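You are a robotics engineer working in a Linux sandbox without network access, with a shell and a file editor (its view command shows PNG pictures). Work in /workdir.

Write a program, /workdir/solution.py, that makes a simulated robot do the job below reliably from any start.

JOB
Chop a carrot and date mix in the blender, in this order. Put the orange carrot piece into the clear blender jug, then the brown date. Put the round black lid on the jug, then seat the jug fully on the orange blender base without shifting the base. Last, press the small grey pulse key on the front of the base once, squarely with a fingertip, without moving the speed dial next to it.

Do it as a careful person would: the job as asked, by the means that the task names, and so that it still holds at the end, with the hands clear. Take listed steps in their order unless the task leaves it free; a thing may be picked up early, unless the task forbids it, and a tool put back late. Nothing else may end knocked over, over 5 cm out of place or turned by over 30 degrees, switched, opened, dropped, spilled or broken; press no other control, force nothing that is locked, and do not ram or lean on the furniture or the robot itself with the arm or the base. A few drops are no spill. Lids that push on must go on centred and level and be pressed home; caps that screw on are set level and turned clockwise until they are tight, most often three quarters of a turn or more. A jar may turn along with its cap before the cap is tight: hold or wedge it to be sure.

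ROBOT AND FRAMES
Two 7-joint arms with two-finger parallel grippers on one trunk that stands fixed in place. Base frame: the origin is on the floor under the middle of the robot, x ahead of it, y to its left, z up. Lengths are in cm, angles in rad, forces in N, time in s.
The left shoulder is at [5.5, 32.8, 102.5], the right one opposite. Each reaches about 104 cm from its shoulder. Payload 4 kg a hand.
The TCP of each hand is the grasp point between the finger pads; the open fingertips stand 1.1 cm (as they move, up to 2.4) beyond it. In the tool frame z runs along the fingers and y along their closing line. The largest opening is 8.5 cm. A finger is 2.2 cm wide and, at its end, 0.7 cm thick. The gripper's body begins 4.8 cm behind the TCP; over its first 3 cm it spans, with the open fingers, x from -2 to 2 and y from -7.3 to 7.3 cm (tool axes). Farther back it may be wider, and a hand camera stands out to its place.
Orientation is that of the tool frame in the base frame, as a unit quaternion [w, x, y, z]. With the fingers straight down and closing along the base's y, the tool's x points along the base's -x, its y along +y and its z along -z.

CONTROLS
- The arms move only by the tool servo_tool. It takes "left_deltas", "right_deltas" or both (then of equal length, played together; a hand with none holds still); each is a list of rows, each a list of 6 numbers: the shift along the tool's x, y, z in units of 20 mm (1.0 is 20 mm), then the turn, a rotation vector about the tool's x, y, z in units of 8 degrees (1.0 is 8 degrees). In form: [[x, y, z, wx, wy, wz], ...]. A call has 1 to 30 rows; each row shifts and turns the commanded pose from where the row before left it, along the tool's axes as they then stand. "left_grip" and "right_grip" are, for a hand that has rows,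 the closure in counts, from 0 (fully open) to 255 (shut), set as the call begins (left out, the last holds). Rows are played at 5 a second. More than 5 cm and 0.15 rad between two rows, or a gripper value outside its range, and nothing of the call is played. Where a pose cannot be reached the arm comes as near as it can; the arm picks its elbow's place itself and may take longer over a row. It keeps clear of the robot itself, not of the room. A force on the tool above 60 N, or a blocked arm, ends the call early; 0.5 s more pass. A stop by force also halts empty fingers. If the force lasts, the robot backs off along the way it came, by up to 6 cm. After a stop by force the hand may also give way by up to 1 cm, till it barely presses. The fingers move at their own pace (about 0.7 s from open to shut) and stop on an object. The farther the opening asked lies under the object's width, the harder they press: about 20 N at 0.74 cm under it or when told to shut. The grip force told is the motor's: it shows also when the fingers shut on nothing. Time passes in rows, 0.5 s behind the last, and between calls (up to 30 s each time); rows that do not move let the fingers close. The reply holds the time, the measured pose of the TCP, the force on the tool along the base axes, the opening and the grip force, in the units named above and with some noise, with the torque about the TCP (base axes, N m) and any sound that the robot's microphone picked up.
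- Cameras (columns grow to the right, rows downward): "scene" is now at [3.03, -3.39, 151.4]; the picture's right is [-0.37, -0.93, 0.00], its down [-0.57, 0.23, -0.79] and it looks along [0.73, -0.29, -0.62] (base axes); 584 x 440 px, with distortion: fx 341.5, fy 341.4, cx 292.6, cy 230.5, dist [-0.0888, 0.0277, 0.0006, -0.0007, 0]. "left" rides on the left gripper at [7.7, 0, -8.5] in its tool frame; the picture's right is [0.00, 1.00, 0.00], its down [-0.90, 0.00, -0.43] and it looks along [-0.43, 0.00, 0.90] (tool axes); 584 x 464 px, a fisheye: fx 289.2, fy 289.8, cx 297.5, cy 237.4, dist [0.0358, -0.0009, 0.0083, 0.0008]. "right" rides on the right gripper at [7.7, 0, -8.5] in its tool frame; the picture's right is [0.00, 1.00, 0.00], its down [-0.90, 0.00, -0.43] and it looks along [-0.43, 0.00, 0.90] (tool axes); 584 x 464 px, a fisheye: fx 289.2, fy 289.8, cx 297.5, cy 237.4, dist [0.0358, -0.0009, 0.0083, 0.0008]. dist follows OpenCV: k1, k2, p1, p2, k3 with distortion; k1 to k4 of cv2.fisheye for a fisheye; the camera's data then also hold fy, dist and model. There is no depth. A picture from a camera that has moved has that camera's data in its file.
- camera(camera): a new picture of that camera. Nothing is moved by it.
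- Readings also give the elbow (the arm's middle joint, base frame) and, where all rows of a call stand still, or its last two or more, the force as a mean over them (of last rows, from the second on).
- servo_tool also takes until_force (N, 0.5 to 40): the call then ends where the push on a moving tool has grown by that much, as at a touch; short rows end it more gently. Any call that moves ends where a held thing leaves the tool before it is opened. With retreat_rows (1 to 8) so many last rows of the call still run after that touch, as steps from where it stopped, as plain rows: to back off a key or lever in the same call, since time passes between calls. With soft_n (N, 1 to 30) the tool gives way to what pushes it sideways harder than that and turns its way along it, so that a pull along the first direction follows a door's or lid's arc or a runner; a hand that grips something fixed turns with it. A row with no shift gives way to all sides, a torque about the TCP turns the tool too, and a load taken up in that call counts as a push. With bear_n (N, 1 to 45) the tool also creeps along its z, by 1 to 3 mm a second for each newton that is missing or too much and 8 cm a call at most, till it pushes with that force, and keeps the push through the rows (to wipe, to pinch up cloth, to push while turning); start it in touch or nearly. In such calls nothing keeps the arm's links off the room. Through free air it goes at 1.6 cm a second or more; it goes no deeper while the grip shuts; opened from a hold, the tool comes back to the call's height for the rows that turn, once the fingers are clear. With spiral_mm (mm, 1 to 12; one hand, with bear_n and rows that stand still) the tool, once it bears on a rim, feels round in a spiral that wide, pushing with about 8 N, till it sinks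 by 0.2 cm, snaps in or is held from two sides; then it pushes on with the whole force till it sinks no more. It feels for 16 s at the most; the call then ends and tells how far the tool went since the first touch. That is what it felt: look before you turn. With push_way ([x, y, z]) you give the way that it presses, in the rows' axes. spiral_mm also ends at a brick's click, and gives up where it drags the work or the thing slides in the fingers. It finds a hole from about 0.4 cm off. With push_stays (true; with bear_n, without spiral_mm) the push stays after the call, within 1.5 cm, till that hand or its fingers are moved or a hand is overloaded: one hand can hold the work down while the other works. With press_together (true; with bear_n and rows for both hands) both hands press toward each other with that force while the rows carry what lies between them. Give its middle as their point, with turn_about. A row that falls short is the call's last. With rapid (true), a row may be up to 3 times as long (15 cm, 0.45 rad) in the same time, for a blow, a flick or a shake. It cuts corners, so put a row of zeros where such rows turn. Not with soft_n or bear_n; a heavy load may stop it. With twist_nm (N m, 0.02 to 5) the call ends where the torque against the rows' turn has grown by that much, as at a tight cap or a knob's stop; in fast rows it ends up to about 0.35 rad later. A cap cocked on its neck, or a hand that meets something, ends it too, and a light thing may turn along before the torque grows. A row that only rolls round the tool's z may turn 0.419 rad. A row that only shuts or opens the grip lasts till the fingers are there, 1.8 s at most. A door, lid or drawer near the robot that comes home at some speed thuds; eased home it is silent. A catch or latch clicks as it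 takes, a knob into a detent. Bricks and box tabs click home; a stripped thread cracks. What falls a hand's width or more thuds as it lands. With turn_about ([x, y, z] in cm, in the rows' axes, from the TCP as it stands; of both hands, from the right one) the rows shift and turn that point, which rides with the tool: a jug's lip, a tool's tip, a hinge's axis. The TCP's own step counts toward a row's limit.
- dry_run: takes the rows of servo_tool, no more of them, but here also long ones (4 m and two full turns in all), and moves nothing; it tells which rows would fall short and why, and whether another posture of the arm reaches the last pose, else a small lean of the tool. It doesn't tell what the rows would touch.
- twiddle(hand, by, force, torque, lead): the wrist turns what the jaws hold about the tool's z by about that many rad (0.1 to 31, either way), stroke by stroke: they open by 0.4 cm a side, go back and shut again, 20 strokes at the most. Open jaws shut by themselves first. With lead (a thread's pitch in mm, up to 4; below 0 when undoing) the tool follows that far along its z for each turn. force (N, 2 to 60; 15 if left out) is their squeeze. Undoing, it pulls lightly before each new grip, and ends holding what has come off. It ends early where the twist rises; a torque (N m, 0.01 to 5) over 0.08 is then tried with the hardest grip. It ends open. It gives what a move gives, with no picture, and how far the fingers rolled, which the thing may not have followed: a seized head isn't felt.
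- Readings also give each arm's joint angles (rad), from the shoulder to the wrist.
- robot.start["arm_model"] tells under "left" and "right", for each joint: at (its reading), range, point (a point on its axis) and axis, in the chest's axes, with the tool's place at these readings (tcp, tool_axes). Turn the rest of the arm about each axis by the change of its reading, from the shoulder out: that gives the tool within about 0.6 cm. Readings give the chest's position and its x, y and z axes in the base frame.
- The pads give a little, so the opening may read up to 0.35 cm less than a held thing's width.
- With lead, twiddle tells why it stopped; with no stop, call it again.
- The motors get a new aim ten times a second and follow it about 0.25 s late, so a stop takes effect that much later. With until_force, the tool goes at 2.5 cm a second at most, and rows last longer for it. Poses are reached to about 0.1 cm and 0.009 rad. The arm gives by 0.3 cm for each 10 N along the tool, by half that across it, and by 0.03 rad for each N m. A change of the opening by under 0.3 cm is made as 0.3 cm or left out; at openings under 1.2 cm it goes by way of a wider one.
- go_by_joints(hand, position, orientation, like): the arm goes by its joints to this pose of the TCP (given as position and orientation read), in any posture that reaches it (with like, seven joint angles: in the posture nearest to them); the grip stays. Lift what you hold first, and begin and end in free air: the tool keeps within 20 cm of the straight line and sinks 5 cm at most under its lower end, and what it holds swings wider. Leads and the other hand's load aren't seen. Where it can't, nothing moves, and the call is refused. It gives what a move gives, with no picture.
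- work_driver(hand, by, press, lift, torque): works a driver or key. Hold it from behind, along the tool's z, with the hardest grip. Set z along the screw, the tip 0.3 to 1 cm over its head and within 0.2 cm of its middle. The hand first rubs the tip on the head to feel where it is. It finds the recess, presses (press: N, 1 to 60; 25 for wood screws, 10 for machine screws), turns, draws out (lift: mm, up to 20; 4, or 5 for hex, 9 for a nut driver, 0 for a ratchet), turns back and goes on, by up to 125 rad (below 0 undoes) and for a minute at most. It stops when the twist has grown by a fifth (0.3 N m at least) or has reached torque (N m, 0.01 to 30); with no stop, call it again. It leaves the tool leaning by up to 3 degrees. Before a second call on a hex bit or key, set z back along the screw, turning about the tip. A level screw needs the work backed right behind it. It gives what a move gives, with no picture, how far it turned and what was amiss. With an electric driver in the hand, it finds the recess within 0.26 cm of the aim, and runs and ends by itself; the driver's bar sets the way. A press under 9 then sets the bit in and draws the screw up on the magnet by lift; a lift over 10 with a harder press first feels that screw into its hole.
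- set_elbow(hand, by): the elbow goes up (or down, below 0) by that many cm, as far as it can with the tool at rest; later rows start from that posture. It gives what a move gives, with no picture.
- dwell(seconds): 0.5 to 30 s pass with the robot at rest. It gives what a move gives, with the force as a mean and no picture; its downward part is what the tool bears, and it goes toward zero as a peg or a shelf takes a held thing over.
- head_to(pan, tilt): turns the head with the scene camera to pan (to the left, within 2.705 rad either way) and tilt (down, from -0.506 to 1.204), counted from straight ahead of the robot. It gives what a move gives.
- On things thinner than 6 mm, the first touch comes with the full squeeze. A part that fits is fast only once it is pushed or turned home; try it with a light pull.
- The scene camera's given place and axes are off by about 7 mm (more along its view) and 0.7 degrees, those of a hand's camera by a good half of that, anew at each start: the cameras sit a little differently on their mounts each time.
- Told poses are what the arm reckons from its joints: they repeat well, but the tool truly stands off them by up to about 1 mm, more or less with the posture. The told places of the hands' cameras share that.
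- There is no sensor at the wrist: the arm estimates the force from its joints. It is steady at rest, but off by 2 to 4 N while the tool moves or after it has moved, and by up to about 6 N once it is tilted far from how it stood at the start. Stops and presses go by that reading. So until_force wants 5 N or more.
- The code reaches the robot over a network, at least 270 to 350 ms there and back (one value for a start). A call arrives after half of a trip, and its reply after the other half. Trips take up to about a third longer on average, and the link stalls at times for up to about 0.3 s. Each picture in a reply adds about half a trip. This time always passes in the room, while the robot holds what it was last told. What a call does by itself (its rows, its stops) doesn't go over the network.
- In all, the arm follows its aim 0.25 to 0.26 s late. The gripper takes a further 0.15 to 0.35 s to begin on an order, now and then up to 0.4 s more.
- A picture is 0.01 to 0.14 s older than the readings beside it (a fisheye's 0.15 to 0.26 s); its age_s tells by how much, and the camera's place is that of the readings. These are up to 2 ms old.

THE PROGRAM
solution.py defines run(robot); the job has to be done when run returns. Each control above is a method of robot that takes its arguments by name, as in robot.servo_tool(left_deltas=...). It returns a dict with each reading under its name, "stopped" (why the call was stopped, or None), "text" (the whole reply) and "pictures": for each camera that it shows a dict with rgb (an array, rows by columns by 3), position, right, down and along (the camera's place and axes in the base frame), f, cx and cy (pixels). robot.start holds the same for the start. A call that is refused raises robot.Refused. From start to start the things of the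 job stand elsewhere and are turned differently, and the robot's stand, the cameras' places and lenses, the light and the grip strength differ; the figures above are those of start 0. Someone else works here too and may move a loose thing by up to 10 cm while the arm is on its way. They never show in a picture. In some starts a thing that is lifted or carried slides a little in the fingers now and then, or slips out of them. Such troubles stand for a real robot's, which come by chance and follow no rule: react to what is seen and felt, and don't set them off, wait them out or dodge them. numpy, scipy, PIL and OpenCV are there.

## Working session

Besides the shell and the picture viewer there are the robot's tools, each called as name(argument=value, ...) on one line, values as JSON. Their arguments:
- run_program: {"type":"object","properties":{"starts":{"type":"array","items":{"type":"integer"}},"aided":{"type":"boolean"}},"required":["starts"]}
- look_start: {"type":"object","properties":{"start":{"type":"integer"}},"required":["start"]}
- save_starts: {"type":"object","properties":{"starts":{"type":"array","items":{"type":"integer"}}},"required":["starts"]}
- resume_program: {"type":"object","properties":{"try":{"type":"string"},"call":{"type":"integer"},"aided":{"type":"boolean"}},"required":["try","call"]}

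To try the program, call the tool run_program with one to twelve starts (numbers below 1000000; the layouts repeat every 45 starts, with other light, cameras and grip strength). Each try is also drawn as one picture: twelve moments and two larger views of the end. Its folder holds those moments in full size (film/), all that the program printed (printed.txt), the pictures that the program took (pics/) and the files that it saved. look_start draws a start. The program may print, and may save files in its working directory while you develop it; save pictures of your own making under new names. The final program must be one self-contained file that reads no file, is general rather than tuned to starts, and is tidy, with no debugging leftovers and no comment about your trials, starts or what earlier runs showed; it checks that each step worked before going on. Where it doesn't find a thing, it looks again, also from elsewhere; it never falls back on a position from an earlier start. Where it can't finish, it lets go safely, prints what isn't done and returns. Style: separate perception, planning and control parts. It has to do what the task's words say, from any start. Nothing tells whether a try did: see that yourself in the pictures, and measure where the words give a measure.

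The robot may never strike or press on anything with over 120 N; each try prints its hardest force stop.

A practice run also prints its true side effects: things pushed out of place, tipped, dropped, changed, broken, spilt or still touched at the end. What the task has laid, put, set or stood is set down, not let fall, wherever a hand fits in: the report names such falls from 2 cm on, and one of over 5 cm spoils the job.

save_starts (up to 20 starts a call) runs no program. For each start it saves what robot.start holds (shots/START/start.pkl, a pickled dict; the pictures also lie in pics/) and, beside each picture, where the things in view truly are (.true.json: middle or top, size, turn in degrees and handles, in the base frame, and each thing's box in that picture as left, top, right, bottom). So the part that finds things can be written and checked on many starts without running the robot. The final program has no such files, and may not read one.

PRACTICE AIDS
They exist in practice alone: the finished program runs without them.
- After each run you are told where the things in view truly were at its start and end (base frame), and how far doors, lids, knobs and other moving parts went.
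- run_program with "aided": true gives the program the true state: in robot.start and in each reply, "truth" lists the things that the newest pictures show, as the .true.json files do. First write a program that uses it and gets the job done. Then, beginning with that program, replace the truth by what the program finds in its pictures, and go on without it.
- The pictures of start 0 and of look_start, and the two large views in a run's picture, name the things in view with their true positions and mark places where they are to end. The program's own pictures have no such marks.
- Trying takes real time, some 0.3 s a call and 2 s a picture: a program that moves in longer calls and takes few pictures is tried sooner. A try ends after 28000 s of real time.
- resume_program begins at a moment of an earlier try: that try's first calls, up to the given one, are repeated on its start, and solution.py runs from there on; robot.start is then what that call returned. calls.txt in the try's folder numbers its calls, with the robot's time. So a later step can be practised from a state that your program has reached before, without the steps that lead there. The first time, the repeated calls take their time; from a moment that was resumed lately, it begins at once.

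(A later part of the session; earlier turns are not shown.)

```bash
cd /workdir && cat src/b2_shapes.py src/b3_find.py
```

```text
# ======================================================================================
# Perception: the shapes of the things
# ======================================================================================

OPEN_GRIPPER = straight_edges(mirrored([
    [(-1.10, 4.26, 0.44), (-1.10, 4.26, -2.37), (0, -1, 0)], [(0.58, 4.26, 1.05), (-0.86, 4.26, 1.03), (0, -1, 1)],
    [(1.08, 4.45, 0.67), (1.08, 4.84, 0.71), (0, 0, 1)], [(1.21, 7.29, -4.80), (1.21, 7.02, -6.90), (0, 1, 0)],
    [(0.83, 3.15, -4.67), (0.83, 2.33, -5.63), (0, -1, 1)], [(1.71, 3.82, -5.77), (1.70, 2.88, -6.86), (0, 1, -1)],
    [(1.03, 0.76, -4.92), (1.03, 1.51, -4.91), (0, 0, 1)], [(1.04, 0.14, -5.09), (1.04, 0.63, -4.95), (0, 0, 1)],
    [(0.82, 1.76, -5.11), (0.83, 2.17, -5.38), (0, 1, 1)], [(0.70, 5.59, -0.17), (0.71, 5.59, -1.87), (0, 1, 0)]]), 0.2)

# Each thing's frame has its origin in the middle of its underside. Round parts are given by radius and heights.
# The jug's x points to its handle; the base's x points from its front to its back.
LID_DISC = (7.93, 1.2, 2.45)
KNOB_RADIUS = 2.85
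JUG_FOOT = (5.17, 0.0, 2.25)
JUG_FLOOR_RADIUS, JUG_SHADOW_RADIUS = 4.9, 6.5
JUG_WALL = ((4.97, 2.0), (7.47, 25.0))
JUG_HANDLE = ((7.6, 22.5), (9.2, 22.5), (10.3, 21.85), (10.6, 20.6), (10.6, 11.0), (9.8, 9.8), (6.8, 9.05))
HANDLE_RADIUS = 0.75
JUG_WEIGHT, JUG_MIDDLE = 7.3, (0.8, 0.0, 12.0)
BASE_RING = (5.97, 6.34, 16.6, 18.1)
BASE_FOOT = (9.64, 9.73, 4.93)
# Each side of the control panel: where it meets the body (x, distance out) and its front edge (x, distance out).
PANEL_TOP = ((-8.45, 14.48), (-9.2, 14.55))
PANEL_BOTTOM = ((-9.4, -7.15), (-9.61, -7.2))
PANEL_SIDE = ((-9.19, 6.03), (-9.62, 5.85))
KEY_FACE = (-10.85, -4.0, 11.5)
KEY_RADIUS = 0.77
CARROT_HALF = np.array([2.75, 1.5, 1.45])
DATE_HALF = np.array([1.75, 0.8, 0.75])
PIECES = {"carrot": CARROT_HALF, "date": DATE_HALF}
LID_ON_JUG = Pose(UP * 23.8)
JUG_ON_BASE = Pose(UP * BASE_RING[2])

ROUND = heading(np.arange(48) * np.pi / 24)


def circle_edges(radius, height, lighter, **more):
    return Edges(ROUND * radius + UP * np.asarray(height)[..., None], np.cross(UP, ROUND), lighter, **more)


def facing(eye, radius):
    """How far the eye stands outside each point of an upright round wall."""
    return (eye * ROUND).sum(-1) - radius


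def lid_outline(eye):
    radius, low, high = LID_DISC
    return circle_edges(radius, np.where((facing(eye, radius) > 0) == (eye[..., 2] > low), low, high), ROUND)


def overhead(eye):
    return norm(eye[..., :2]) < 0.4 * eye[..., 2]


def foot_outline(eye, lidded=False):
    """The jug's foot is darker than the counter, but lighter than the shadow that rings it when seen through the mouth."""
    radius, low, high = JUG_FOOT
    through_mouth = overhead(eye) & (not lidded)
    return (circle_edges(radius, np.where(facing(eye, radius) > 0, low, high), ROUND, shown=~through_mouth)
            + circle_edges(radius, high, UP, shown=facing(eye, radius) > 0.3 * eye[..., 2])
            + circle_edges(JUG_FLOOR_RADIUS, high, -ROUND, shown=through_mouth))


def shadow_outline(eye):
    return circle_edges(JUG_SHADOW_RADIUS, JUG_FOOT[2], ROUND, shown=overhead(eye))


def wall_outline(eye):
    (low_radius, low), (high_radius, high) = JUG_WALL
    share = np.tile(np.linspace(0.05, 0.9, 12), 2)[:, None]
    radius_at_eye = low_radius + (high_radius - low_radius) * (eye[..., 2] - low) / (high - low)
    cosine = radius_at_eye / np.maximum(norm(eye[..., :2]), 1e-6)
    out = heading(bearing(eye) + np.repeat([-1, 1], 12) * np.arccos(np.clip(cosine, -1, 1)))
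    bottom, top = out * low_radius + UP * low, out * high_radius + UP * high
    return Edges(bottom + share * (top - bottom), unit(top - bottom), -out, cosine < 0.85)


def rim_outline(eye):
    radius, height = JUG_WALL[1]
    return circle_edges(radius, height, -ROUND, shown=facing(eye, radius) < 0)


def handle_outline(eye):
    corners = np.insert(JUG_HANDLE, 1, 0, axis=1)
    pieces = [(a + (k + 0.5) / count * (b - a), unit(b - a))
              for a, b, count in zip(corners, corners[1:], (2, 2, 2, 12, 2, 4)) for k in range(count)]
    middle, along = np.array(pieces * 2).transpose(1, 0, 2)
    to_eye = eye - middle
    to_eye = to_eye - along * (to_eye * along).sum(-1, keepdims=True)
    out = np.cross(along, unit(to_eye)) * np.repeat([-1, 1], len(pieces))[:, None]
    return Edges(middle + HANDLE_RADIUS * out, along, -out, norm(to_eye) > 0.3 * norm(eye - middle))


def base_outline(eye):
    inner, outer, floor, top = BASE_RING
    front, side, height = BASE_FOOT
    toward = (unit(eye * [1, 1, 0]) * ROUND).sum(-1)
    floor_shows = 2 * inner * np.abs(toward) * (eye[..., 2] - top) > 2.5 * norm(eye[..., :2])
    edges = (circle_edges(outer, floor, ROUND, shown=(facing(eye, outer) > 3) & (eye[..., 2] > top))
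             + circle_edges(inner, np.where(facing(eye, inner) > 0, top, floor), -ROUND, shown=floor_shows)
             + straight_edges([[(-front, -5.5, height), (-front, 5.5, height), UP]], 0.8, shown=eye[..., 0] < -14))
    for sign in (-1, 1):
        edges += straight_edges([[(-5.5, sign * side, height), (5.5, sign * side, height), UP]], 1.0,
                                shown=sign * eye[..., 1] > side + 5)
    left = np.array([0, 1.0, 0])
    for out, ends, rims in ((UP, (-4.8 * left, 4.8 * left), PANEL_TOP), (-UP, (-4.8 * left, 4.8 * left), PANEL_BOTTOM),
                            (left, (7.8 * UP, 13.2 * UP), PANEL_SIDE), (-left, (7.8 * UP, 13.2 * UP), PANEL_SIDE)):
        for (x, distance), side_shows in zip(rims, (True, False)):
            edges += straight_edges([[end + distance * out + [x, 0, 0] for end in ends] + [out]], 0.6,
                                    shown=((eye @ out > rims[0][1]) == side_shows) & (eye[..., 0] < -14))
    return Edges(edges.points, edges.along, edges.lighter, edges.shown, ORANGE)


def key_outline(eye):
    out = ROUND[::2, ::-1]
    return Edges(KEY_FACE + KEY_RADIUS * out, np.cross(out, [1, 0, 0]), -out, eye[..., 0] < KEY_FACE[0])


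def top_outline(eye):
    """The lid as it sits on the jug."""
    lid = lid_outline(LID_ON_JUG.local(eye))
    return Edges(LID_ON_JUG.at(lid.points), lid.along, lid.lighter)


def below_lid(outline, eye):
    """An outline of the jug without what its lid hides."""
    edges, level = outline(eye), LID_ON_JUG.p[2] + LID_DISC[1]
    sight = eye - edges.points
    crossing = edges.points + sight * ((level - edges.points[..., 2]) / np.maximum(sight[..., 2], 0.1))[..., None]
    return replace(edges, shown=edges.shown & ((eye[..., 2] < level) | (norm(crossing[..., :2]) > LID_DISC[0])))


def joined(*outlines):
    return lambda eye: sum((outline(eye) for outline in outlines[1:]), outlines[0](eye))


# ======================================================================================
# Perception: finding the things
# ======================================================================================

def find_mount_error(views, mount):
    """How a hand camera truly sits against its told place, from the open fingers in its pictures."""
    fingers = Edges(OPEN_GRIPPER.points - mount.p, OPEN_GRIPPER.along, OPEN_GRIPPER.lighter)
    steps = np.arange(-1, 1.01, 0.14)
    places = mount.p + np.stack(np.meshgrid(steps, steps, 1.5 * steps), -1).reshape(-1, 3)
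    scores = outline_scores(views, lambda eye: fingers, [Pose(places)], 2.5)[0]
    matches = [fit_outline(views, lambda eye: fingers, Pose(places[i]), [0.3] * 3 + [0.005] * 3, (7, 5, 3, 2, 2))
               for i in best_apart(scores, places, 0.35, 4)]
    best = max(matches, key=lambda match: match.support)
    return Match(mount.inverse() @ Pose(mount.p) @ best.pose.inverse() @ mount, best.support, best.seen)


def white_of(picture):
    """The colour in which a camera shows grey things."""
    pixels = picture["rgb"][::3, ::3].reshape(-1, 3).astype(float)
    pixels = pixels[pixels.mean(1) >= min(30, np.median(pixels.mean(1)))] + 1
    return np.median(pixels / pixels.mean(1, keepdims=True), 0)


def is_orange(rgb):
    red, green, blue = np.moveaxis(rgb, -1, 0)
    return (red > 1.75 * blue) & (red > 1.28 * green) & (green > 1.18 * blue) & (red > 45)


@dataclass(eq=False)
class Patch:
    """A level square to search, kept to the inside of a box if one is given, and how far things may lean on it."""
    centre: np.ndarray
    radius: float
    bounds: object = None
    lean: float = 0.0

    def grid(self, step):
        steps = np.arange(-self.radius, self.radius + step / 2, step)
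        return self.centre + np.dstack([*np.meshgrid(steps, steps), np.zeros((len(steps), len(steps)))])

    def holds(self, points):
        return np.ones(points.shape[:-1], bool) if self.bounds is None else self.bounds.distance(points) <= 0

    def places(self, step):
        points = self.grid(step).reshape(-1, 3)
        return points[self.holds(points)]


def likely_poses(view, outline, patch, yaws, count, step=0.8, height=0.0):
    """The upright poses on a patch at which the outline of a thing of that height matches a picture best."""
    places = patch.places(step)
    sights = unit(places[:, None] + np.outer([0, 0.5, 1], height * UP) - view.eye)
    places = places[(sights @ view.camera.R[:, 2]).max(1) > np.cos(60 * DEG)]
    if not len(places):
        return []
    blur = np.clip(0.45 * step * view.focal[0] / np.median(norm(places + height / 2 * UP - view.eye)), 1.2, 5)
    scores = outline_scores([view], outline, [Pose.upright(places, yaw) for yaw in yaws], blur)
    return [Pose.upright(places[i], yaws[np.argmax(scores[:, i])]) for i in best_apart(scores.max(0), places, 2.0, count)]


def best_match(matches, support, seen):
    return max((match for match in matches if match.support >= support and match.seen >= seen),
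               key=lambda match: match.support, default=None)


def find_base(view, level, last=None):
    """The blender's base: where it last stood, or else among the large orange areas of a picture."""
    if last is not None:
        match = refit_base(view, last)
        if best_match([match], 0.55, 70) or best_match([match], 0.7, 40):
            return match
    orange = (is_orange(cv2.GaussianBlur(view.rgb, (0, 0), 1.0)) & (view.free > 0.5)).astype(np.uint8)
    _, _, stats, middles = cv2.connectedComponentsWithStats(cv2.morphologyEx(orange, cv2.MORPH_CLOSE, np.ones((15, 15))))
    matches = []
    for i in 1 + np.argsort(-stats[1:, 4])[:2]:
        spot = view.on_level(middles[i], level + 11)
        if stats[i, 4] * (norm(spot - view.eye) / view.focal[0]) ** 2 < 35:
            continue
        away = bearing(spot - view.eye)
        patch = Patch(spot + 4 * heading(away) - 11 * UP, 11)
        for guess in likely_poses(view, base_outline, patch, away + np.arange(-70, 71, 14) * DEG, 3, 1.0, 18):
            matches.append(refit_base(view, guess))
    return best_match(matches, 0.5, 70)


def refit_base(view, guess):
    return fit_outline([view], joined(base_outline, key_outline), guess, (1.5, 1.5, 0.5, 0, 0, 0.15), (8, 5, 3, 2, 2))


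def find_jug(view, patch, lidded, last=None):
    """The standing jug; where its handle is not seen it keeps its last turn."""
    body, handle = joined(foot_outline, wall_outline, rim_outline), handle_outline
    coarse, yaws = joined(body, shadow_outline), [last.yaw if last else 0.0]
    if lidded:
        body = coarse = joined(partial(below_lid, joined(partial(foot_outline, lidded=True), wall_outline)), top_outline)
        handle = partial(below_lid, handle_outline)
    guesses = [guess for rough in likely_poses(view, coarse, patch, yaws, 3, height=25)
               for guess in likely_poses(view, body, Patch(rough.p, 2.25), yaws, 1, 0.25, 25)] + ([last] if last else [])
    matches = [fit_outline([view], body, guess, (1, 1, 0.3, patch.lean, patch.lean, 0), (8, 5, 3, 2, 2))
               for guess in guesses]
    plain = best_match(matches, 0.4, 50) or best_match(matches, 0.7, 35)
    match = plain or (last and best_match(matches[-1:], 0.3, 50))
    if match is None:
        return None
    turns = [match.pose @ Pose.upright(np.zeros(3), angle) for angle in np.arange(0, 360, 3) * DEG]
    blur = np.clip(0.25 * view.focal[0] / norm(match.pose.p + 16 * UP - view.eye), 1.2, 5)
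    guess = turns[np.argmax(outline_scores([view], handle, turns, blur))]
    support = 0.45 if last and guess.gap_to(last, 10) < 3 else 0.65
    turned = best_match([fit_outline([view], handle, guess, (0.2, 0.2, 0.2, 0, 0, 0.06))], support, 24)
    if turned is None:
        sure = overhead(view.eye - match.pose.p) or (match.support > 0.62 and match.seen > 75)
        return plain and replace(match, whole=False, sure=sure)
    return fit_outline([view], joined(body, handle), turned.pose, (0.5, 0.5, 0.2, patch.lean, patch.lean, 0.06))


def find_hooked_jug(view, guess):
    """The jug with the fingers in its handle; its foot strays mostly along them or downward."""
    outline = joined(wall_outline, top_outline, handle_outline, foot_outline)
    matches = [fit_outline([view], outline, guess.shifted(guess.R @ [0, along, -down]), (0.2, 0.5, 0.4, 0.02, 0.02, 0.03),
                           (20, 12, 8, 5, 3, 3), 16 * UP) for along, down in ((0, 0), (0, 0.7), (-0.6, 0), (0.6, 0))]
    match = best_match(matches, 0.42, 30)
    return match and replace(match, pose=Pose(guess.at(guess.local(match.pose.p) * [0.5, 1, 1]), guess.R))


def find_lid(view, patch):
    """The lid, lying with its knob up."""
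    matches = [fit_outline([view], lid_outline, guess, (1, 1, 0.15 + 10 * patch.lean, patch.lean, patch.lean, 0),
                           (10, 6, 4, 3, 2, 2)) for guess in likely_poses(view, lid_outline, patch, [0.0], 3)]
    return best_match([match for match in matches if is_black_disc(view, match.pose)], 0.5, 20)


def find_held_lid(view, guess):
    """The lid in the fingers, where it may have slid or sagged."""
    matches = [fit_outline([view], lid_outline, guess.shifted(guess.R @ [along, 0, -down]), (0.6, 0.15, 0.5, 0.01, 0.06, 0),
                           (14, 8, 4, 3, 2)) for along in (0, -1, 1) for down in (0, 1)]
    return best_match(matches, 0.5, 14)


def find_lid_on_jug(view, jug):
    return find_lid(view, Patch(jug.at(LID_ON_JUG.p), 4, lean=0.06))


def find_jug_on_base(view, jug, base):
    """The poses of the base and of the jug on it, whose foot is hidden in the ring."""
    outline = joined(partial(below_lid, joined(wall_outline, handle_outline)), top_outline)
    jug = best_match([fit_outline([view], outline, jug.turned(UP * swing, jug.p).shifted(UP * lift),
                                  (1, 1, 0.7, 0.05, 0.05, 0.1), (10, 6, 4, 3, 2, 2))
                      for swing in (0, -0.12, 0.12) for lift in (0, 1.5)], 0.5, 60)
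    base = find_base(view, base.p[2], base)
    return jug and base and (base.pose, jug.pose)


def is_black_disc(view, lid):
    shades = []
    for radii in ((2, 4, 5.5, 7), (9.5, 11)):
        points = lid.at(np.vstack([ROUND * radius + 2 * UP for radius in radii]))
        shades.append(sample(view.channels, view.project(points))[view.sees(points), GREY])
    return min(map(len, shades)) > 20 and np.percentile(shades[0], 80) < 0.72 * np.median(shades[1])


def top_view(view, patch, height, step):
    """A patch as seen from above at some height: its points, their colours and which of them are seen."""
    points = patch.grid(step) + UP * height
    return points, sample(cv2.GaussianBlur(view.rgb, (0, 0), 0.8), view.project(points)), view.sees(points)


def spot_pose(view, points, height):
    """The pose of a thing that covers these points of a top view at half its depth, which is smeared along the sight."""
    middle = points.mean(0)
    slant = (middle - view.eye)[:2] / (view.eye - middle)[2]
    _, axes = np.linalg.eigh(np.cov(points[:, :2].T) - np.outer(slant, slant) * height ** 2 / 3)
    return Pose.upright(middle - height * UP, bearing(axes[:, 1]))


def find_carrot(view, patch, step=0.15):
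    """The carrot piece: an orange spot of its size that is wholly in view."""
    length, radius, height = CARROT_HALF
    points, colours, seen = top_view(view, patch, height, step)
    labels, _ = ndimage.label(ndimage.binary_opening(is_orange(colours), iterations=3))
    matches = []
    for number, box in enumerate(ndimage.find_objects(labels), 1):
        inside = labels[box] == number
        pose = spot_pose(view, points[box][inside], height)
        share = inside.sum() * step ** 2 / (4 * length * radius) * unit(view.eye - pose.at(height * UP))[2]
        if patch.holds(pose.p) and seen[box][inside].mean() > 0.8:
            matches.append(Match(pose, min(share, 1 / share), inside.sum()))
    return best_match(matches, 0.4, 1)


def fit_oval(tone, seed, slant, blur, step):
    """The date's outline near a seed in a top view: how well the tone drops across it, its middle, turn and points."""
    middles = seed + np.array(list(product(np.arange(-1.2, 1.3, 0.2), repeat=2))) / step
    fits = []
    for yaw, radius in product(np.arange(0, 180, 10) * DEG, (0.7, 1.0)):
        axes = turn(UP * yaw)[:2, :2] * [DATE_HALF[0], radius]
        shape = np.linalg.cholesky(axes @ axes.T + np.outer(slant, slant) / 2)
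        rim, out = ROUND[::2, :2] @ shape.T / step, blur / step * unit(ROUND[::2, :2] @ np.linalg.inv(shape))
        drops = np.tanh(2 * (sample(tone, middles[:, None] + rim - out) - sample(tone, middles[:, None] + rim + out)))
        fits.append((drops.mean(1).max(), middles[np.argmax(drops.mean(1))], yaw, rim))
    return max(fits, key=lambda fit: fit[0])


def find_date(view, patch, step=0.2):
    """The date: an oval that is browner than all around it and, on the counter, darker than the stone's veins."""
    points, colours, seen = top_view(view, patch, DATE_HALF[2], step)
    red, green, blue = cv2.split(cv2.GaussianBlur(colours, (0, 0), 0.17 / step) + 1)
    shade, redness = green + blue, 2 * red / (green + blue)
    layers = np.dstack([np.log(redness ** 3 / shade), -np.log(shade), redness])
    shifts = np.round(ROUND[::3, :2] * 2.8 / step).astype(int)
    around = np.sort([np.roll(shade, shift, (0, 1)) for shift in shifts], 0)[2:6].mean(0)
    seeds = (1 - shade / around) * np.clip((redness - 1.06) / 0.1, 0, 1) * seen * patch.holds(points)
    matches = []
    for i in best_apart(seeds.ravel() - 0.2, points.reshape(-1, 3), 2.5, 10):
        sight = points.reshape(-1, 3)[i] - view.eye
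        seed, blur = np.unravel_index(i, seeds.shape)[::-1], max(0.3, norm(sight) / 200)
        sharpness, middle, yaw, rim = fit_oval(layers[..., 0].copy(), seed, sight[:2] / sight[2], blur, step)
        inside = np.median(sample(layers, middle + np.vstack([0.3 * rim, 0.65 * rim])), 0)
        contrast, darkness, _ = inside - np.median(sample(layers, middle + 3 / step * ROUND[:, :2]), 0)
        outline = sample(points, middle + rim)
        dark = darkness > 0.62 - norm(sight) / 400 or patch.centre[2] > COUNTER + 1
        if dark and contrast > 0.7 and 1.1 < inside[2] < 1.55 and view.sees(outline).mean() > 0.85:
            matches.append(Match(Pose.upright(outline.mean(0) - DATE_HALF[2] * UP, yaw), sharpness - blur / 2.5, len(rim),
                                 sure=sharpness > 0.8 and contrast > 1.1 and unit(-sight)[2] > 0.52))
    return best_match(matches, 0.58, 1)


def find_piece(name, view, patch):
    return (find_carrot if name == "carrot" else find_date)(view, patch)


def find_in_jug(name, view, jug):
    floor = jug.at(JUG_FOOT[2] * UP)
    return find_piece(name, view, Patch(floor, 9, Column(floor - UP, JUG_FLOOR_RADIUS, 10)))
```

```bash
cd /workdir && cat src/b4_kitchen.py src/c1_plan.py
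```

```text
# ======================================================================================
# Perception: the cameras and what is known of the room
# ======================================================================================

COUNTER = 84.9


class Eyes:
    """Makes views of pictures. Pictures that show a hand's open fingers correct the place of its camera."""
    FINGER_VIEWS = 4

    def __init__(self, pictures):
        self.whites = {camera: [] for camera in pictures}
        self.errors = {camera: Pose(np.zeros(3)) for camera in pictures}
        self.finger_views = {side: [] for side in SIDES}

    def view(self, camera, picture, arms, of_load=False):
        """A view without the parts that the arms hide; their loads hide things too, unless the view is of them."""
        self.whites[camera].append(white_of(picture))
        for arm in arms:
            if arm.side == camera and arm.load is None and abs(arm.opening - FULL_OPENING) < 0.1:
                self.calibrate(camera, picture, arm.pose)
        balls = [arm.chain.balls(arm.q, hand_balls(arm.opening) if of_load else arm.hand()) for arm in arms]
        blockers = np.vstack([np.column_stack([centres[0], radii]) for centres, radii in balls])
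        return View(picture, told_camera(picture) @ self.errors[camera], np.median(self.whites[camera], 0), blockers)

    def calibrate(self, side, picture, tool):
        views = self.finger_views[side]
        if len(views) < self.FINGER_VIEWS:
            mount = views[0].camera if views else tool.inverse() @ told_camera(picture)
            views.append(View(picture, mount))
            match = find_mount_error(views, mount)
            if match.support > 0.4:
                self.errors[side] = match.pose

    def align_head(self, sightings):
        """Turn the head's camera so that it sees things where the hands' cameras saw them at the same time."""
        turns = [np.cross(unit(view.camera.local(match.pose.p)), unit(view.camera.local(near.pose.p)))
                 for (name, view, match), (same, hand_view, near) in product(sightings, repeat=2)
                 if name == same and hand_view.fisheye and not view.fisheye and norm(match.pose.p - near.pose.p) < 6]
        if turns:
            self.errors["scene"] = Pose(np.zeros(3), turn(np.median(turns, 0)))


class Kitchen:
    """The things as last seen, and the zones to keep out of, laid out from where the blender's base is found."""

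    def __init__(self):
        self.things, self.ranges = {}, {}
        self.loose = ["base", "jug", "lid", "carrot", "date"]
        self.lidded = self.handle_seen = False
        self.frame = self.worktop = self.drop = None
        self.zones = [Box(Pose(np.zeros(3)), (-200, -200, 0), (200, 200, COUNTER + 18), 2.0)]

    def lay_out(self, base):
        frame = self.frame = Pose.upright(np.r_[base.p[:2], COUNTER], base.yaw)
        self.worktop = Box(frame, (-30, -15, -5), (15, 105, 50))
        self.drop = Drop(frame, (-300, -300, -90), (-28, 300, 200), 7.0)
        counter = [Box(frame, (-28, -60, -90), (30, 300, -0.5), 0.8), Box(frame, (-28, -60, -90), (30, 300, -4))]
        walls = [Box(frame, (20, -200, -90), (90, 300, 200)), Box(frame, (-300, -100, -90), (90, -47, 200))]
        cupboards = [Box(frame, (-15, 18, 68), (30, 300, 200)), Box(frame, (-300, -60, 68), (-55, -12, 200))]
        sink = [Box(frame, (-300, -60, -90), (-38, 13, 3), 2.5)]
        juicer = [Column(frame.at([2.7, y, 0]), radius, height) for y, radius, height in (
            (29.3, 9.8, 25), (29.3, 4.8, 36), (41, 6.4, 24))] + [Rod(*frame.at([[-5, 29.5, 19], [-9.5, 29.5, 15.5]]), 2.2)]
        vessels = [Column(frame.at([x, y, 0]), radius, height) for x, y, radius, height in (
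            (-50.5, -17, 9.2, 35), (-50.5, -17, 4, 43), (-71.5, -6, 12.8, 39), (-71.5, -6, 5, 49), (-88.5, -0.6, 3.6, 33),
            (-7, -21, 8, 25), (-22.5, -39, 13, 25), (-10, 114, 17, 17))]
        cutlery = [Column(frame.at([0, 58, 0]), 7.4, 13), Column(frame.at([-0.5, 55.5, 13]), 10, 6)]
        self.zones = counter + walls + cupboards + sink + vessels + [Group(juicer, 3.5), Group(cutlery)]

    def solids(self):
        """The things' names and shapes."""
        for name, pose in self.things.items():
            if name == "base":
                yield name, Box(pose, (-11, -9.8, 0), (9.8, 9.8, 15.5), 2.0)
                yield name, Column(pose.p, 6.5, BASE_RING[3], 2.0)
            elif name == "jug":
                yield name, Column(pose.p, 5.8, 9, 3.0)
                yield name, Column(pose.p + 9 * UP, 6.7, 9, 3.0, bore=5.9)
                yield name, Column(pose.p + 18 * UP, 7.5, 7, 3.0, bore=6.9)
                yield "handle", Rod(pose.at([10, 0, 10]), pose.at([10, 0, 22]), 1.5, 3.0)
            elif name in PIECES:
                length, radius, _ = PIECES[name]
                yield name, Rod(pose.at([radius - length, 0, radius]), pose.at([length - radius, 0, radius]), radius, 1.5)
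            if name == "lid" or (name == "jug" and self.lidded):
                underside = pose.p if name == "lid" else pose.at(LID_ON_JUG.p)
                yield name, Column(underside, 8.0, 3.0, 2.0)
                yield name, Column(underside, 3.0, 5.2, 2.0)

    def obstacles(self, margins):
        """All obstacles; some things may be given other margins, and with a margin of 0 they are left out."""
        solids = [replace(solid, margin=margins.get(name, solid.margin)) for name, solid in self.solids()]
        return BODY + self.zones + [solid for solid in solids if solid.margin > 0]

    def patch(self, name, anywhere):
        if anywhere or name not in self.things:
            return Patch(self.frame.at([-8, 45, 0]), 62, self.worktop)
        last = self.things[name].p
        return Patch(last, 14, lean=0.06) if last[2] > COUNTER + 5 else Patch(np.r_[last[:2], COUNTER], 14)

    def look_alikes(self, name):
        """Balls around the other orange and brown things, and around what shows through the jug and its handle."""
        balls = [("base", (0, 0, 10), 14), ("jug", (0, 0, 6), 6.5), ("jug", (9, 0, 13), 3.5), ("jug", (9, 0, 19), 3.5),
                 ("carrot", (0, 0, 1.5), 3.4), ("room", (-2, 59, 15), 8)]
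        frames = dict(self.things, room=self.frame)
        return [np.r_[frames[other].at(place), radius] for other, place, radius in balls
                if other != name and other in frames]

    def find(self, name, view, anywhere):
        """Look for a thing in a view, near its last place or anywhere on the counter."""
        if name == "base":
            return find_base(view, COUNTER, self.things.get(name))
        if self.frame is None:
            return None
        patch = self.patch(name, anywhere)
        if name == "jug":
            return find_jug(view, patch, self.lidded, self.things.get(name))
        if name == "lid":
            return find_lid(view, patch)
        return find_piece(name, view.without(self.look_alikes(name)), patch)

    def spot(self, name, view, anywhere=False, wanted=True):
        """Find a thing and note its pose; an earlier sighting from nearer by holds till the thing is seen to move.

        An unsure match at a new place only counts for a piece that is wanted, since a closer look will follow."""
        match = self.find(name, view, anywhere)
        if match is None:
            return None
        last = self.things.get(name)
        if name in PIECES and last is not None and match.pose.angle_to(last) > np.pi / 2:
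            match.pose = match.pose.turned(np.pi * UP, match.pose.p)
        distance = norm(match.pose.p - view.eye)
        moved = last is None or match.pose.gap_to(last, 4) > 0.6 + (max(distance, self.ranges[name]) / 60) ** 2
        if moved and not (match.sure or (wanted and name in PIECES)):
            return None
        if name == "jug":
            self.handle_seen = match.whole or (self.handle_seen and not moved)
        if moved or distance < 1.2 * self.ranges[name]:
            if name == "base" and (last is None or (not moved and norm((last.p - self.frame.p)[:2]) < 0.1)):
                self.lay_out(match.pose)
            self.things[name], self.ranges[name] = match.pose, distance
        return match

    def take_away(self, name):
        self.loose.remove(name)
        return self.things.pop(name)

    def expect(self, name, pose):
        """Note that a thing is out of the hand, and where it should now be."""
        if name not in self.loose:
            self.loose.append(name)
        self.things[name], self.ranges[name] = Pose.upright(pose.p, 0.0 if name == "lid" else pose.yaw), 80.0


# ======================================================================================
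# Planning: postures and ways for an arm
# ======================================================================================

@dataclass(eq=False)
class Option:
    """One way to do a step: tool poses that are passed in straight lines."""
    poses: list
    cost: float = 0.0


@dataclass(eq=False)
class Plan:
    """An option, the arm's postures along it, and the straight moves that lead to it (None if by the joints)."""
    option: Option
    cost: float
    postures: np.ndarray
    lead: list = None


def sample_ways(ways):
    """Places and axes along several ways of equally many poses, step by step."""
    places = np.array([[pose.p for pose in way] for way in ways])
    axes = np.array([[pose.R for pose in way] for way in ways])
    yield places[:, 0], axes[:, 0]
    for k in range(places.shape[1] - 1):
        shift = places[:, k + 1] - places[:, k]
        spin = turn_vector(axes[:, k].transpose(0, 2, 1) @ axes[:, k + 1])
        count = int(np.ceil(max(norm(shift).max() / 3.0, norm(spin).max() / 0.17, 1)))
        for t in np.arange(1, count + 1) / count:
            yield places[:, k] + t * shift, axes[:, k] @ turn(t * spin)


class ArmPlanner:
    """Plans for one arm in posture q. The obstacles on the way to a step may differ from those within it.

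    A heavy thing that the step lifts is given by its weight and its place in the tool frame."""

    def __init__(self, chain, q, hand, on_the_way, within, lifts=None):
        self.chain, self.q, self.hand, self.lifts = chain, q, hand, lifts
        self.on_the_way, self.within = on_the_way, within

    def gaps(self, q, obstacles):
        """The distances from each obstacle, and last from the arm's own upper part, in each posture."""
        centres, radii = self.chain.balls(q, self.hand)
        links = len(LINK_BALLS)
        middle = centres[:, links:].mean(1)
        size = (norm(centres[0, links:] - middle[0]) + radii[links:]).max()
        gaps = []
        for obstacle in obstacles:
            if isinstance(obstacle, Drop):
                gaps.append(np.maximum(obstacle.distance(centres[:, -1]), 0))
                continue
            gap = obstacle.distance(middle) - size
            near = gap < obstacle.margin
            gap[near] = (obstacle.distance(centres[near, links:]) - radii[links:]).min(-1)
            gaps.append(np.minimum(gap, (obstacle.distance(centres[:, :links]) - radii[:links]).min(-1)))
        own = [Rod(self.chain.shoulder, end, 5.5) for end in (centres[:, 5:6], self.chain.shoulder - 30 * UP)]
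        gaps.append(np.min([rod.distance(centres[:, links:]) - radii[links:] for rod in own], (0, 2)))
        return np.array(gaps).T / ([obstacle.margin for obstacle in obstacles] + [3.0])

    def follow(self, ways, which, q, obstacles, least=0.0):
        """Follow the numbered ways from these postures: which get through, at what cost, and by what postures."""
        alive, cost, tracks = np.arange(len(q)), np.zeros(len(q)), []
        gaps, slack = np.ones((len(q), len(obstacles) + 1)), np.ones(len(q))
        for p, R in sample_ways(ways):
            if not len(alive):
                break
            moved, reached = self.chain.reach(q[alive], p[which[alive]], R[which[alive]], 4)
            jump = np.abs(moved - q[alive]).max(1)
            gaps[alive] = np.minimum(gaps[alive], self.gaps(moved, obstacles))
            slack[alive] = np.minimum(slack[alive], self.chain.slack(moved) / 0.3)
            cost[alive] += 2 * np.maximum(jump - 0.3, 0)
            q = q.copy()
            q[alive] = moved
            tracks.append(q)
            alive = alive[reached & (gaps[alive] >= least).all(1) & (jump < 0.7)]
        cost += 2 * ((1 - gaps) ** 2).sum(1) + (1 - slack) ** 2
        return alive, cost[alive], np.stack(tracks or [q], 1)[alive]

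    def rate(self, options, which, q, costs, leads):
        """Plans for the numbered options, begun in these postures."""
        alive, strain, tracks = self.follow([option.poses for option in options], which, q, self.within)
        if not len(alive):
            return []
        costs = costs[alive] + strain + 0.3 * self.chain.droop(q[alive]) ** 2
        if self.lifts:
            spare = SHOULDER_STRENGTH - self.chain.burden(tracks.reshape(-1, 7), *self.lifts).reshape(len(alive), -1).max(1)
            costs += np.where(spare > 0.5, 2 * np.maximum(1 - spare / 3, 0) ** 2, np.inf)
        return [Plan(options[i], options[i].cost + cost, track, leads and leads[i])
                for i, cost, track in zip(which[alive], costs, tracks) if cost < np.inf]

    def led_plans(self, options, rise):
        """Plans that reach their options in a straight line or, with a rise, up, across and down."""
        here = self.chain.pose(self.q)
        leads = [[option.poses[0]] for option in options]
        if rise is not None:
            leads = [[pose.shifted(UP * (max(here.p[2], goal.p[2]) + rise - pose.p[2])) for pose in (here, goal)] + [goal]
                     for goal, in leads]
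        gaps = np.minimum(self.gaps(self.q, self.on_the_way)[0], 1)
        at_rest = 2 * ((1 - gaps) ** 2).sum() + max(1 - self.chain.slack(self.q) / 0.3, 0) ** 2
        alive, strain, tracks = self.follow([[here] + lead for lead in leads], np.arange(len(leads)),
                                            np.tile(self.q, (len(leads), 1)), self.on_the_way, np.minimum(gaps - 0.1, 0))
        q = tracks[:, -1]
        return self.rate(options, alive, q, strain - at_rest + 0.05 * norm(q - self.q) + 0.01 * (rise or 0), leads)

    def joint_plans(self, options, cost):
        """Plans that begin in any posture."""
        which = np.repeat(np.arange(len(options)), min(900 // len(options), 120))
        seeds = RANDOM.uniform([-2.8, -1.3, -2.8, 0.5, -1.6, -0.6, -2.6], [2.8, 1.3, 2.8, 2.3, 1.6, 1.9, 2.6],
                               (len(which), 7))
        seeds[::3] = self.q + RANDOM.normal(0, 0.5, seeds[::3].shape)
        p, R = next(sample_ways([option.poses for option in options]))
        q, reached = self.chain.reach(seeds, p[which], R[which], 20)
        usable = reached & (self.chain.droop(q) < 1.5)
        which, q = which[usable], q[usable]
        return self.rate(options, which, q, cost + 0.05 * norm(q - self.q), None)

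    def plans(self, options, joint_cost=0.5):
        """Plans for the options, best first; dearer options and ways are only tried while they may pay."""
        options = sorted((option for option in options if self.chain.spans(option.poses)), key=lambda o: o.cost)
        plans, best = [], np.inf
        for batch in (options[i:i + 30] for i in range(0, len(options), 30)):
            for rise in (None, 0, 8, 20):
                if best > batch[0].cost + 0.3 + 0.01 * (rise or 0):
                    plans += self.led_plans(batch, rise)
                    best = min((plan.cost for plan in plans), default=np.inf)
            if best > batch[0].cost + 0.2 + joint_cost:
                plans += self.joint_plans(batch, joint_cost)
                best = min((plan.cost for plan in plans), default=np.inf)
        return sorted(plans, key=lambda plan: plan.cost)

    def legs_clear(self, starts, ends):
        """Whether straight joint moves keep their distance, or at least do not close in near tight ends."""
        starts, ends = np.broadcast_arrays(np.atleast_2d(starts), np.atleast_2d(ends))
        t = np.linspace(0, 1, int(np.clip(np.abs(ends - starts).max() / 0.08, 8, 40)))
        q = (starts[:, None] + t[:, None] * (ends - starts)[:, None]).reshape(-1, 7)
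        wide = [replace(obstacle, margin=4.0) if obstacle not in BODY else obstacle for obstacle in self.on_the_way]
        gap = self.gaps(q, wide).reshape(len(starts), len(t), -1)
        gained = (norm(ends - starts)[:, None] * t)[..., None]
        needed = np.minimum(0.9, np.minimum(gap[:, :1] + gained, gap[:, -1:] + gained[:, ::-1]) - 0.15)
        tcp = self.chain.forward(q)[0].reshape(len(starts), -1, 3)
        line = tcp[:, :1] + t[:, None] * (tcp[:, -1:] - tcp[:, :1])
        sag = np.minimum(tcp[:, 0, 2], tcp[:, -1, 2]) - tcp[..., 2].min(1)
        return (gap >= needed).all((1, 2)) & (norm(tcp - line).max(1) < 16) & (sag < 3.5)

    def route(self, goal):
        """Postures to pass by straight joint moves, ending with the goal, or None."""
        start = self.q
        if self.legs_clear(start, goal)[0]:
            return [goal]
        from_start, to_goal = np.empty((0, 7)), np.empty((0, 7))
        lowest = self.chain.forward([start, goal])[0][:, 2].min() - 2
        for spread in (0.25, 0.45, 0.7):
            via = start + RANDOM.random((400, 1)) * (goal - start) + RANDOM.normal(0, spread, (400, 7))
            via = via[(self.chain.slack(via) > 0.1) & (self.chain.droop(via) < 1.2)
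                      & (self.chain.forward(via)[0][:, 2] > lowest) & (self.gaps(via, self.on_the_way).min(1) > 1)]
            via = via[np.argsort(norm(via - start) + norm(via - goal))][:60]
            if not len(via):
                continue
            out, on = self.legs_clear(start, via), self.legs_clear(via, goal)
            if (out & on).any():
                return [via[np.argmax(out & on)], goal]
            from_start, to_goal = np.vstack([from_start, via[out]]), np.vstack([to_goal, via[on]])
            length = norm(from_start - start)[:, None] + norm(from_start[:, None] - to_goal) + norm(to_goal - goal)
            if length.size:
                a, b = np.unravel_index(np.argsort(length, axis=None)[:100], length.shape)
                joined = self.legs_clear(from_start[a], to_goal[b])
                if joined.any():
                    return [from_start[a[np.argmax(joined)]], to_goal[b[np.argmax(joined)]], goal]
        return None

    def first_passable(self, plans):
        """The first plan that the arm can get to, and its route if that is by the joints."""
        tried = []
        for plan in plans:
            if plan.lead is not None:
                return plan, None
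            if len(tried) < 4 and all(np.abs(plan.postures[0] - q).max() > 0.6 for q in tried):
                tried.append(plan.postures[0])
                route = self.route(plan.postures[0])
                if route is not None:
                    return plan, route
        return None, None


def arm_obstacles(chain, q):
    """An arm in one posture, as obstacles for the other arm."""
    joints, tool = chain.forward(q)[2][0], chain.pose(q)
    return [Rod(joints[1], joints[3], 7.5), Rod(joints[3], joints[5], 7.0),
            Rod(joints[5], tool.p, 6.0), Rod(tool.at([2, 0, -13]), tool.at([2, 0, -7]), 9.0)]
```

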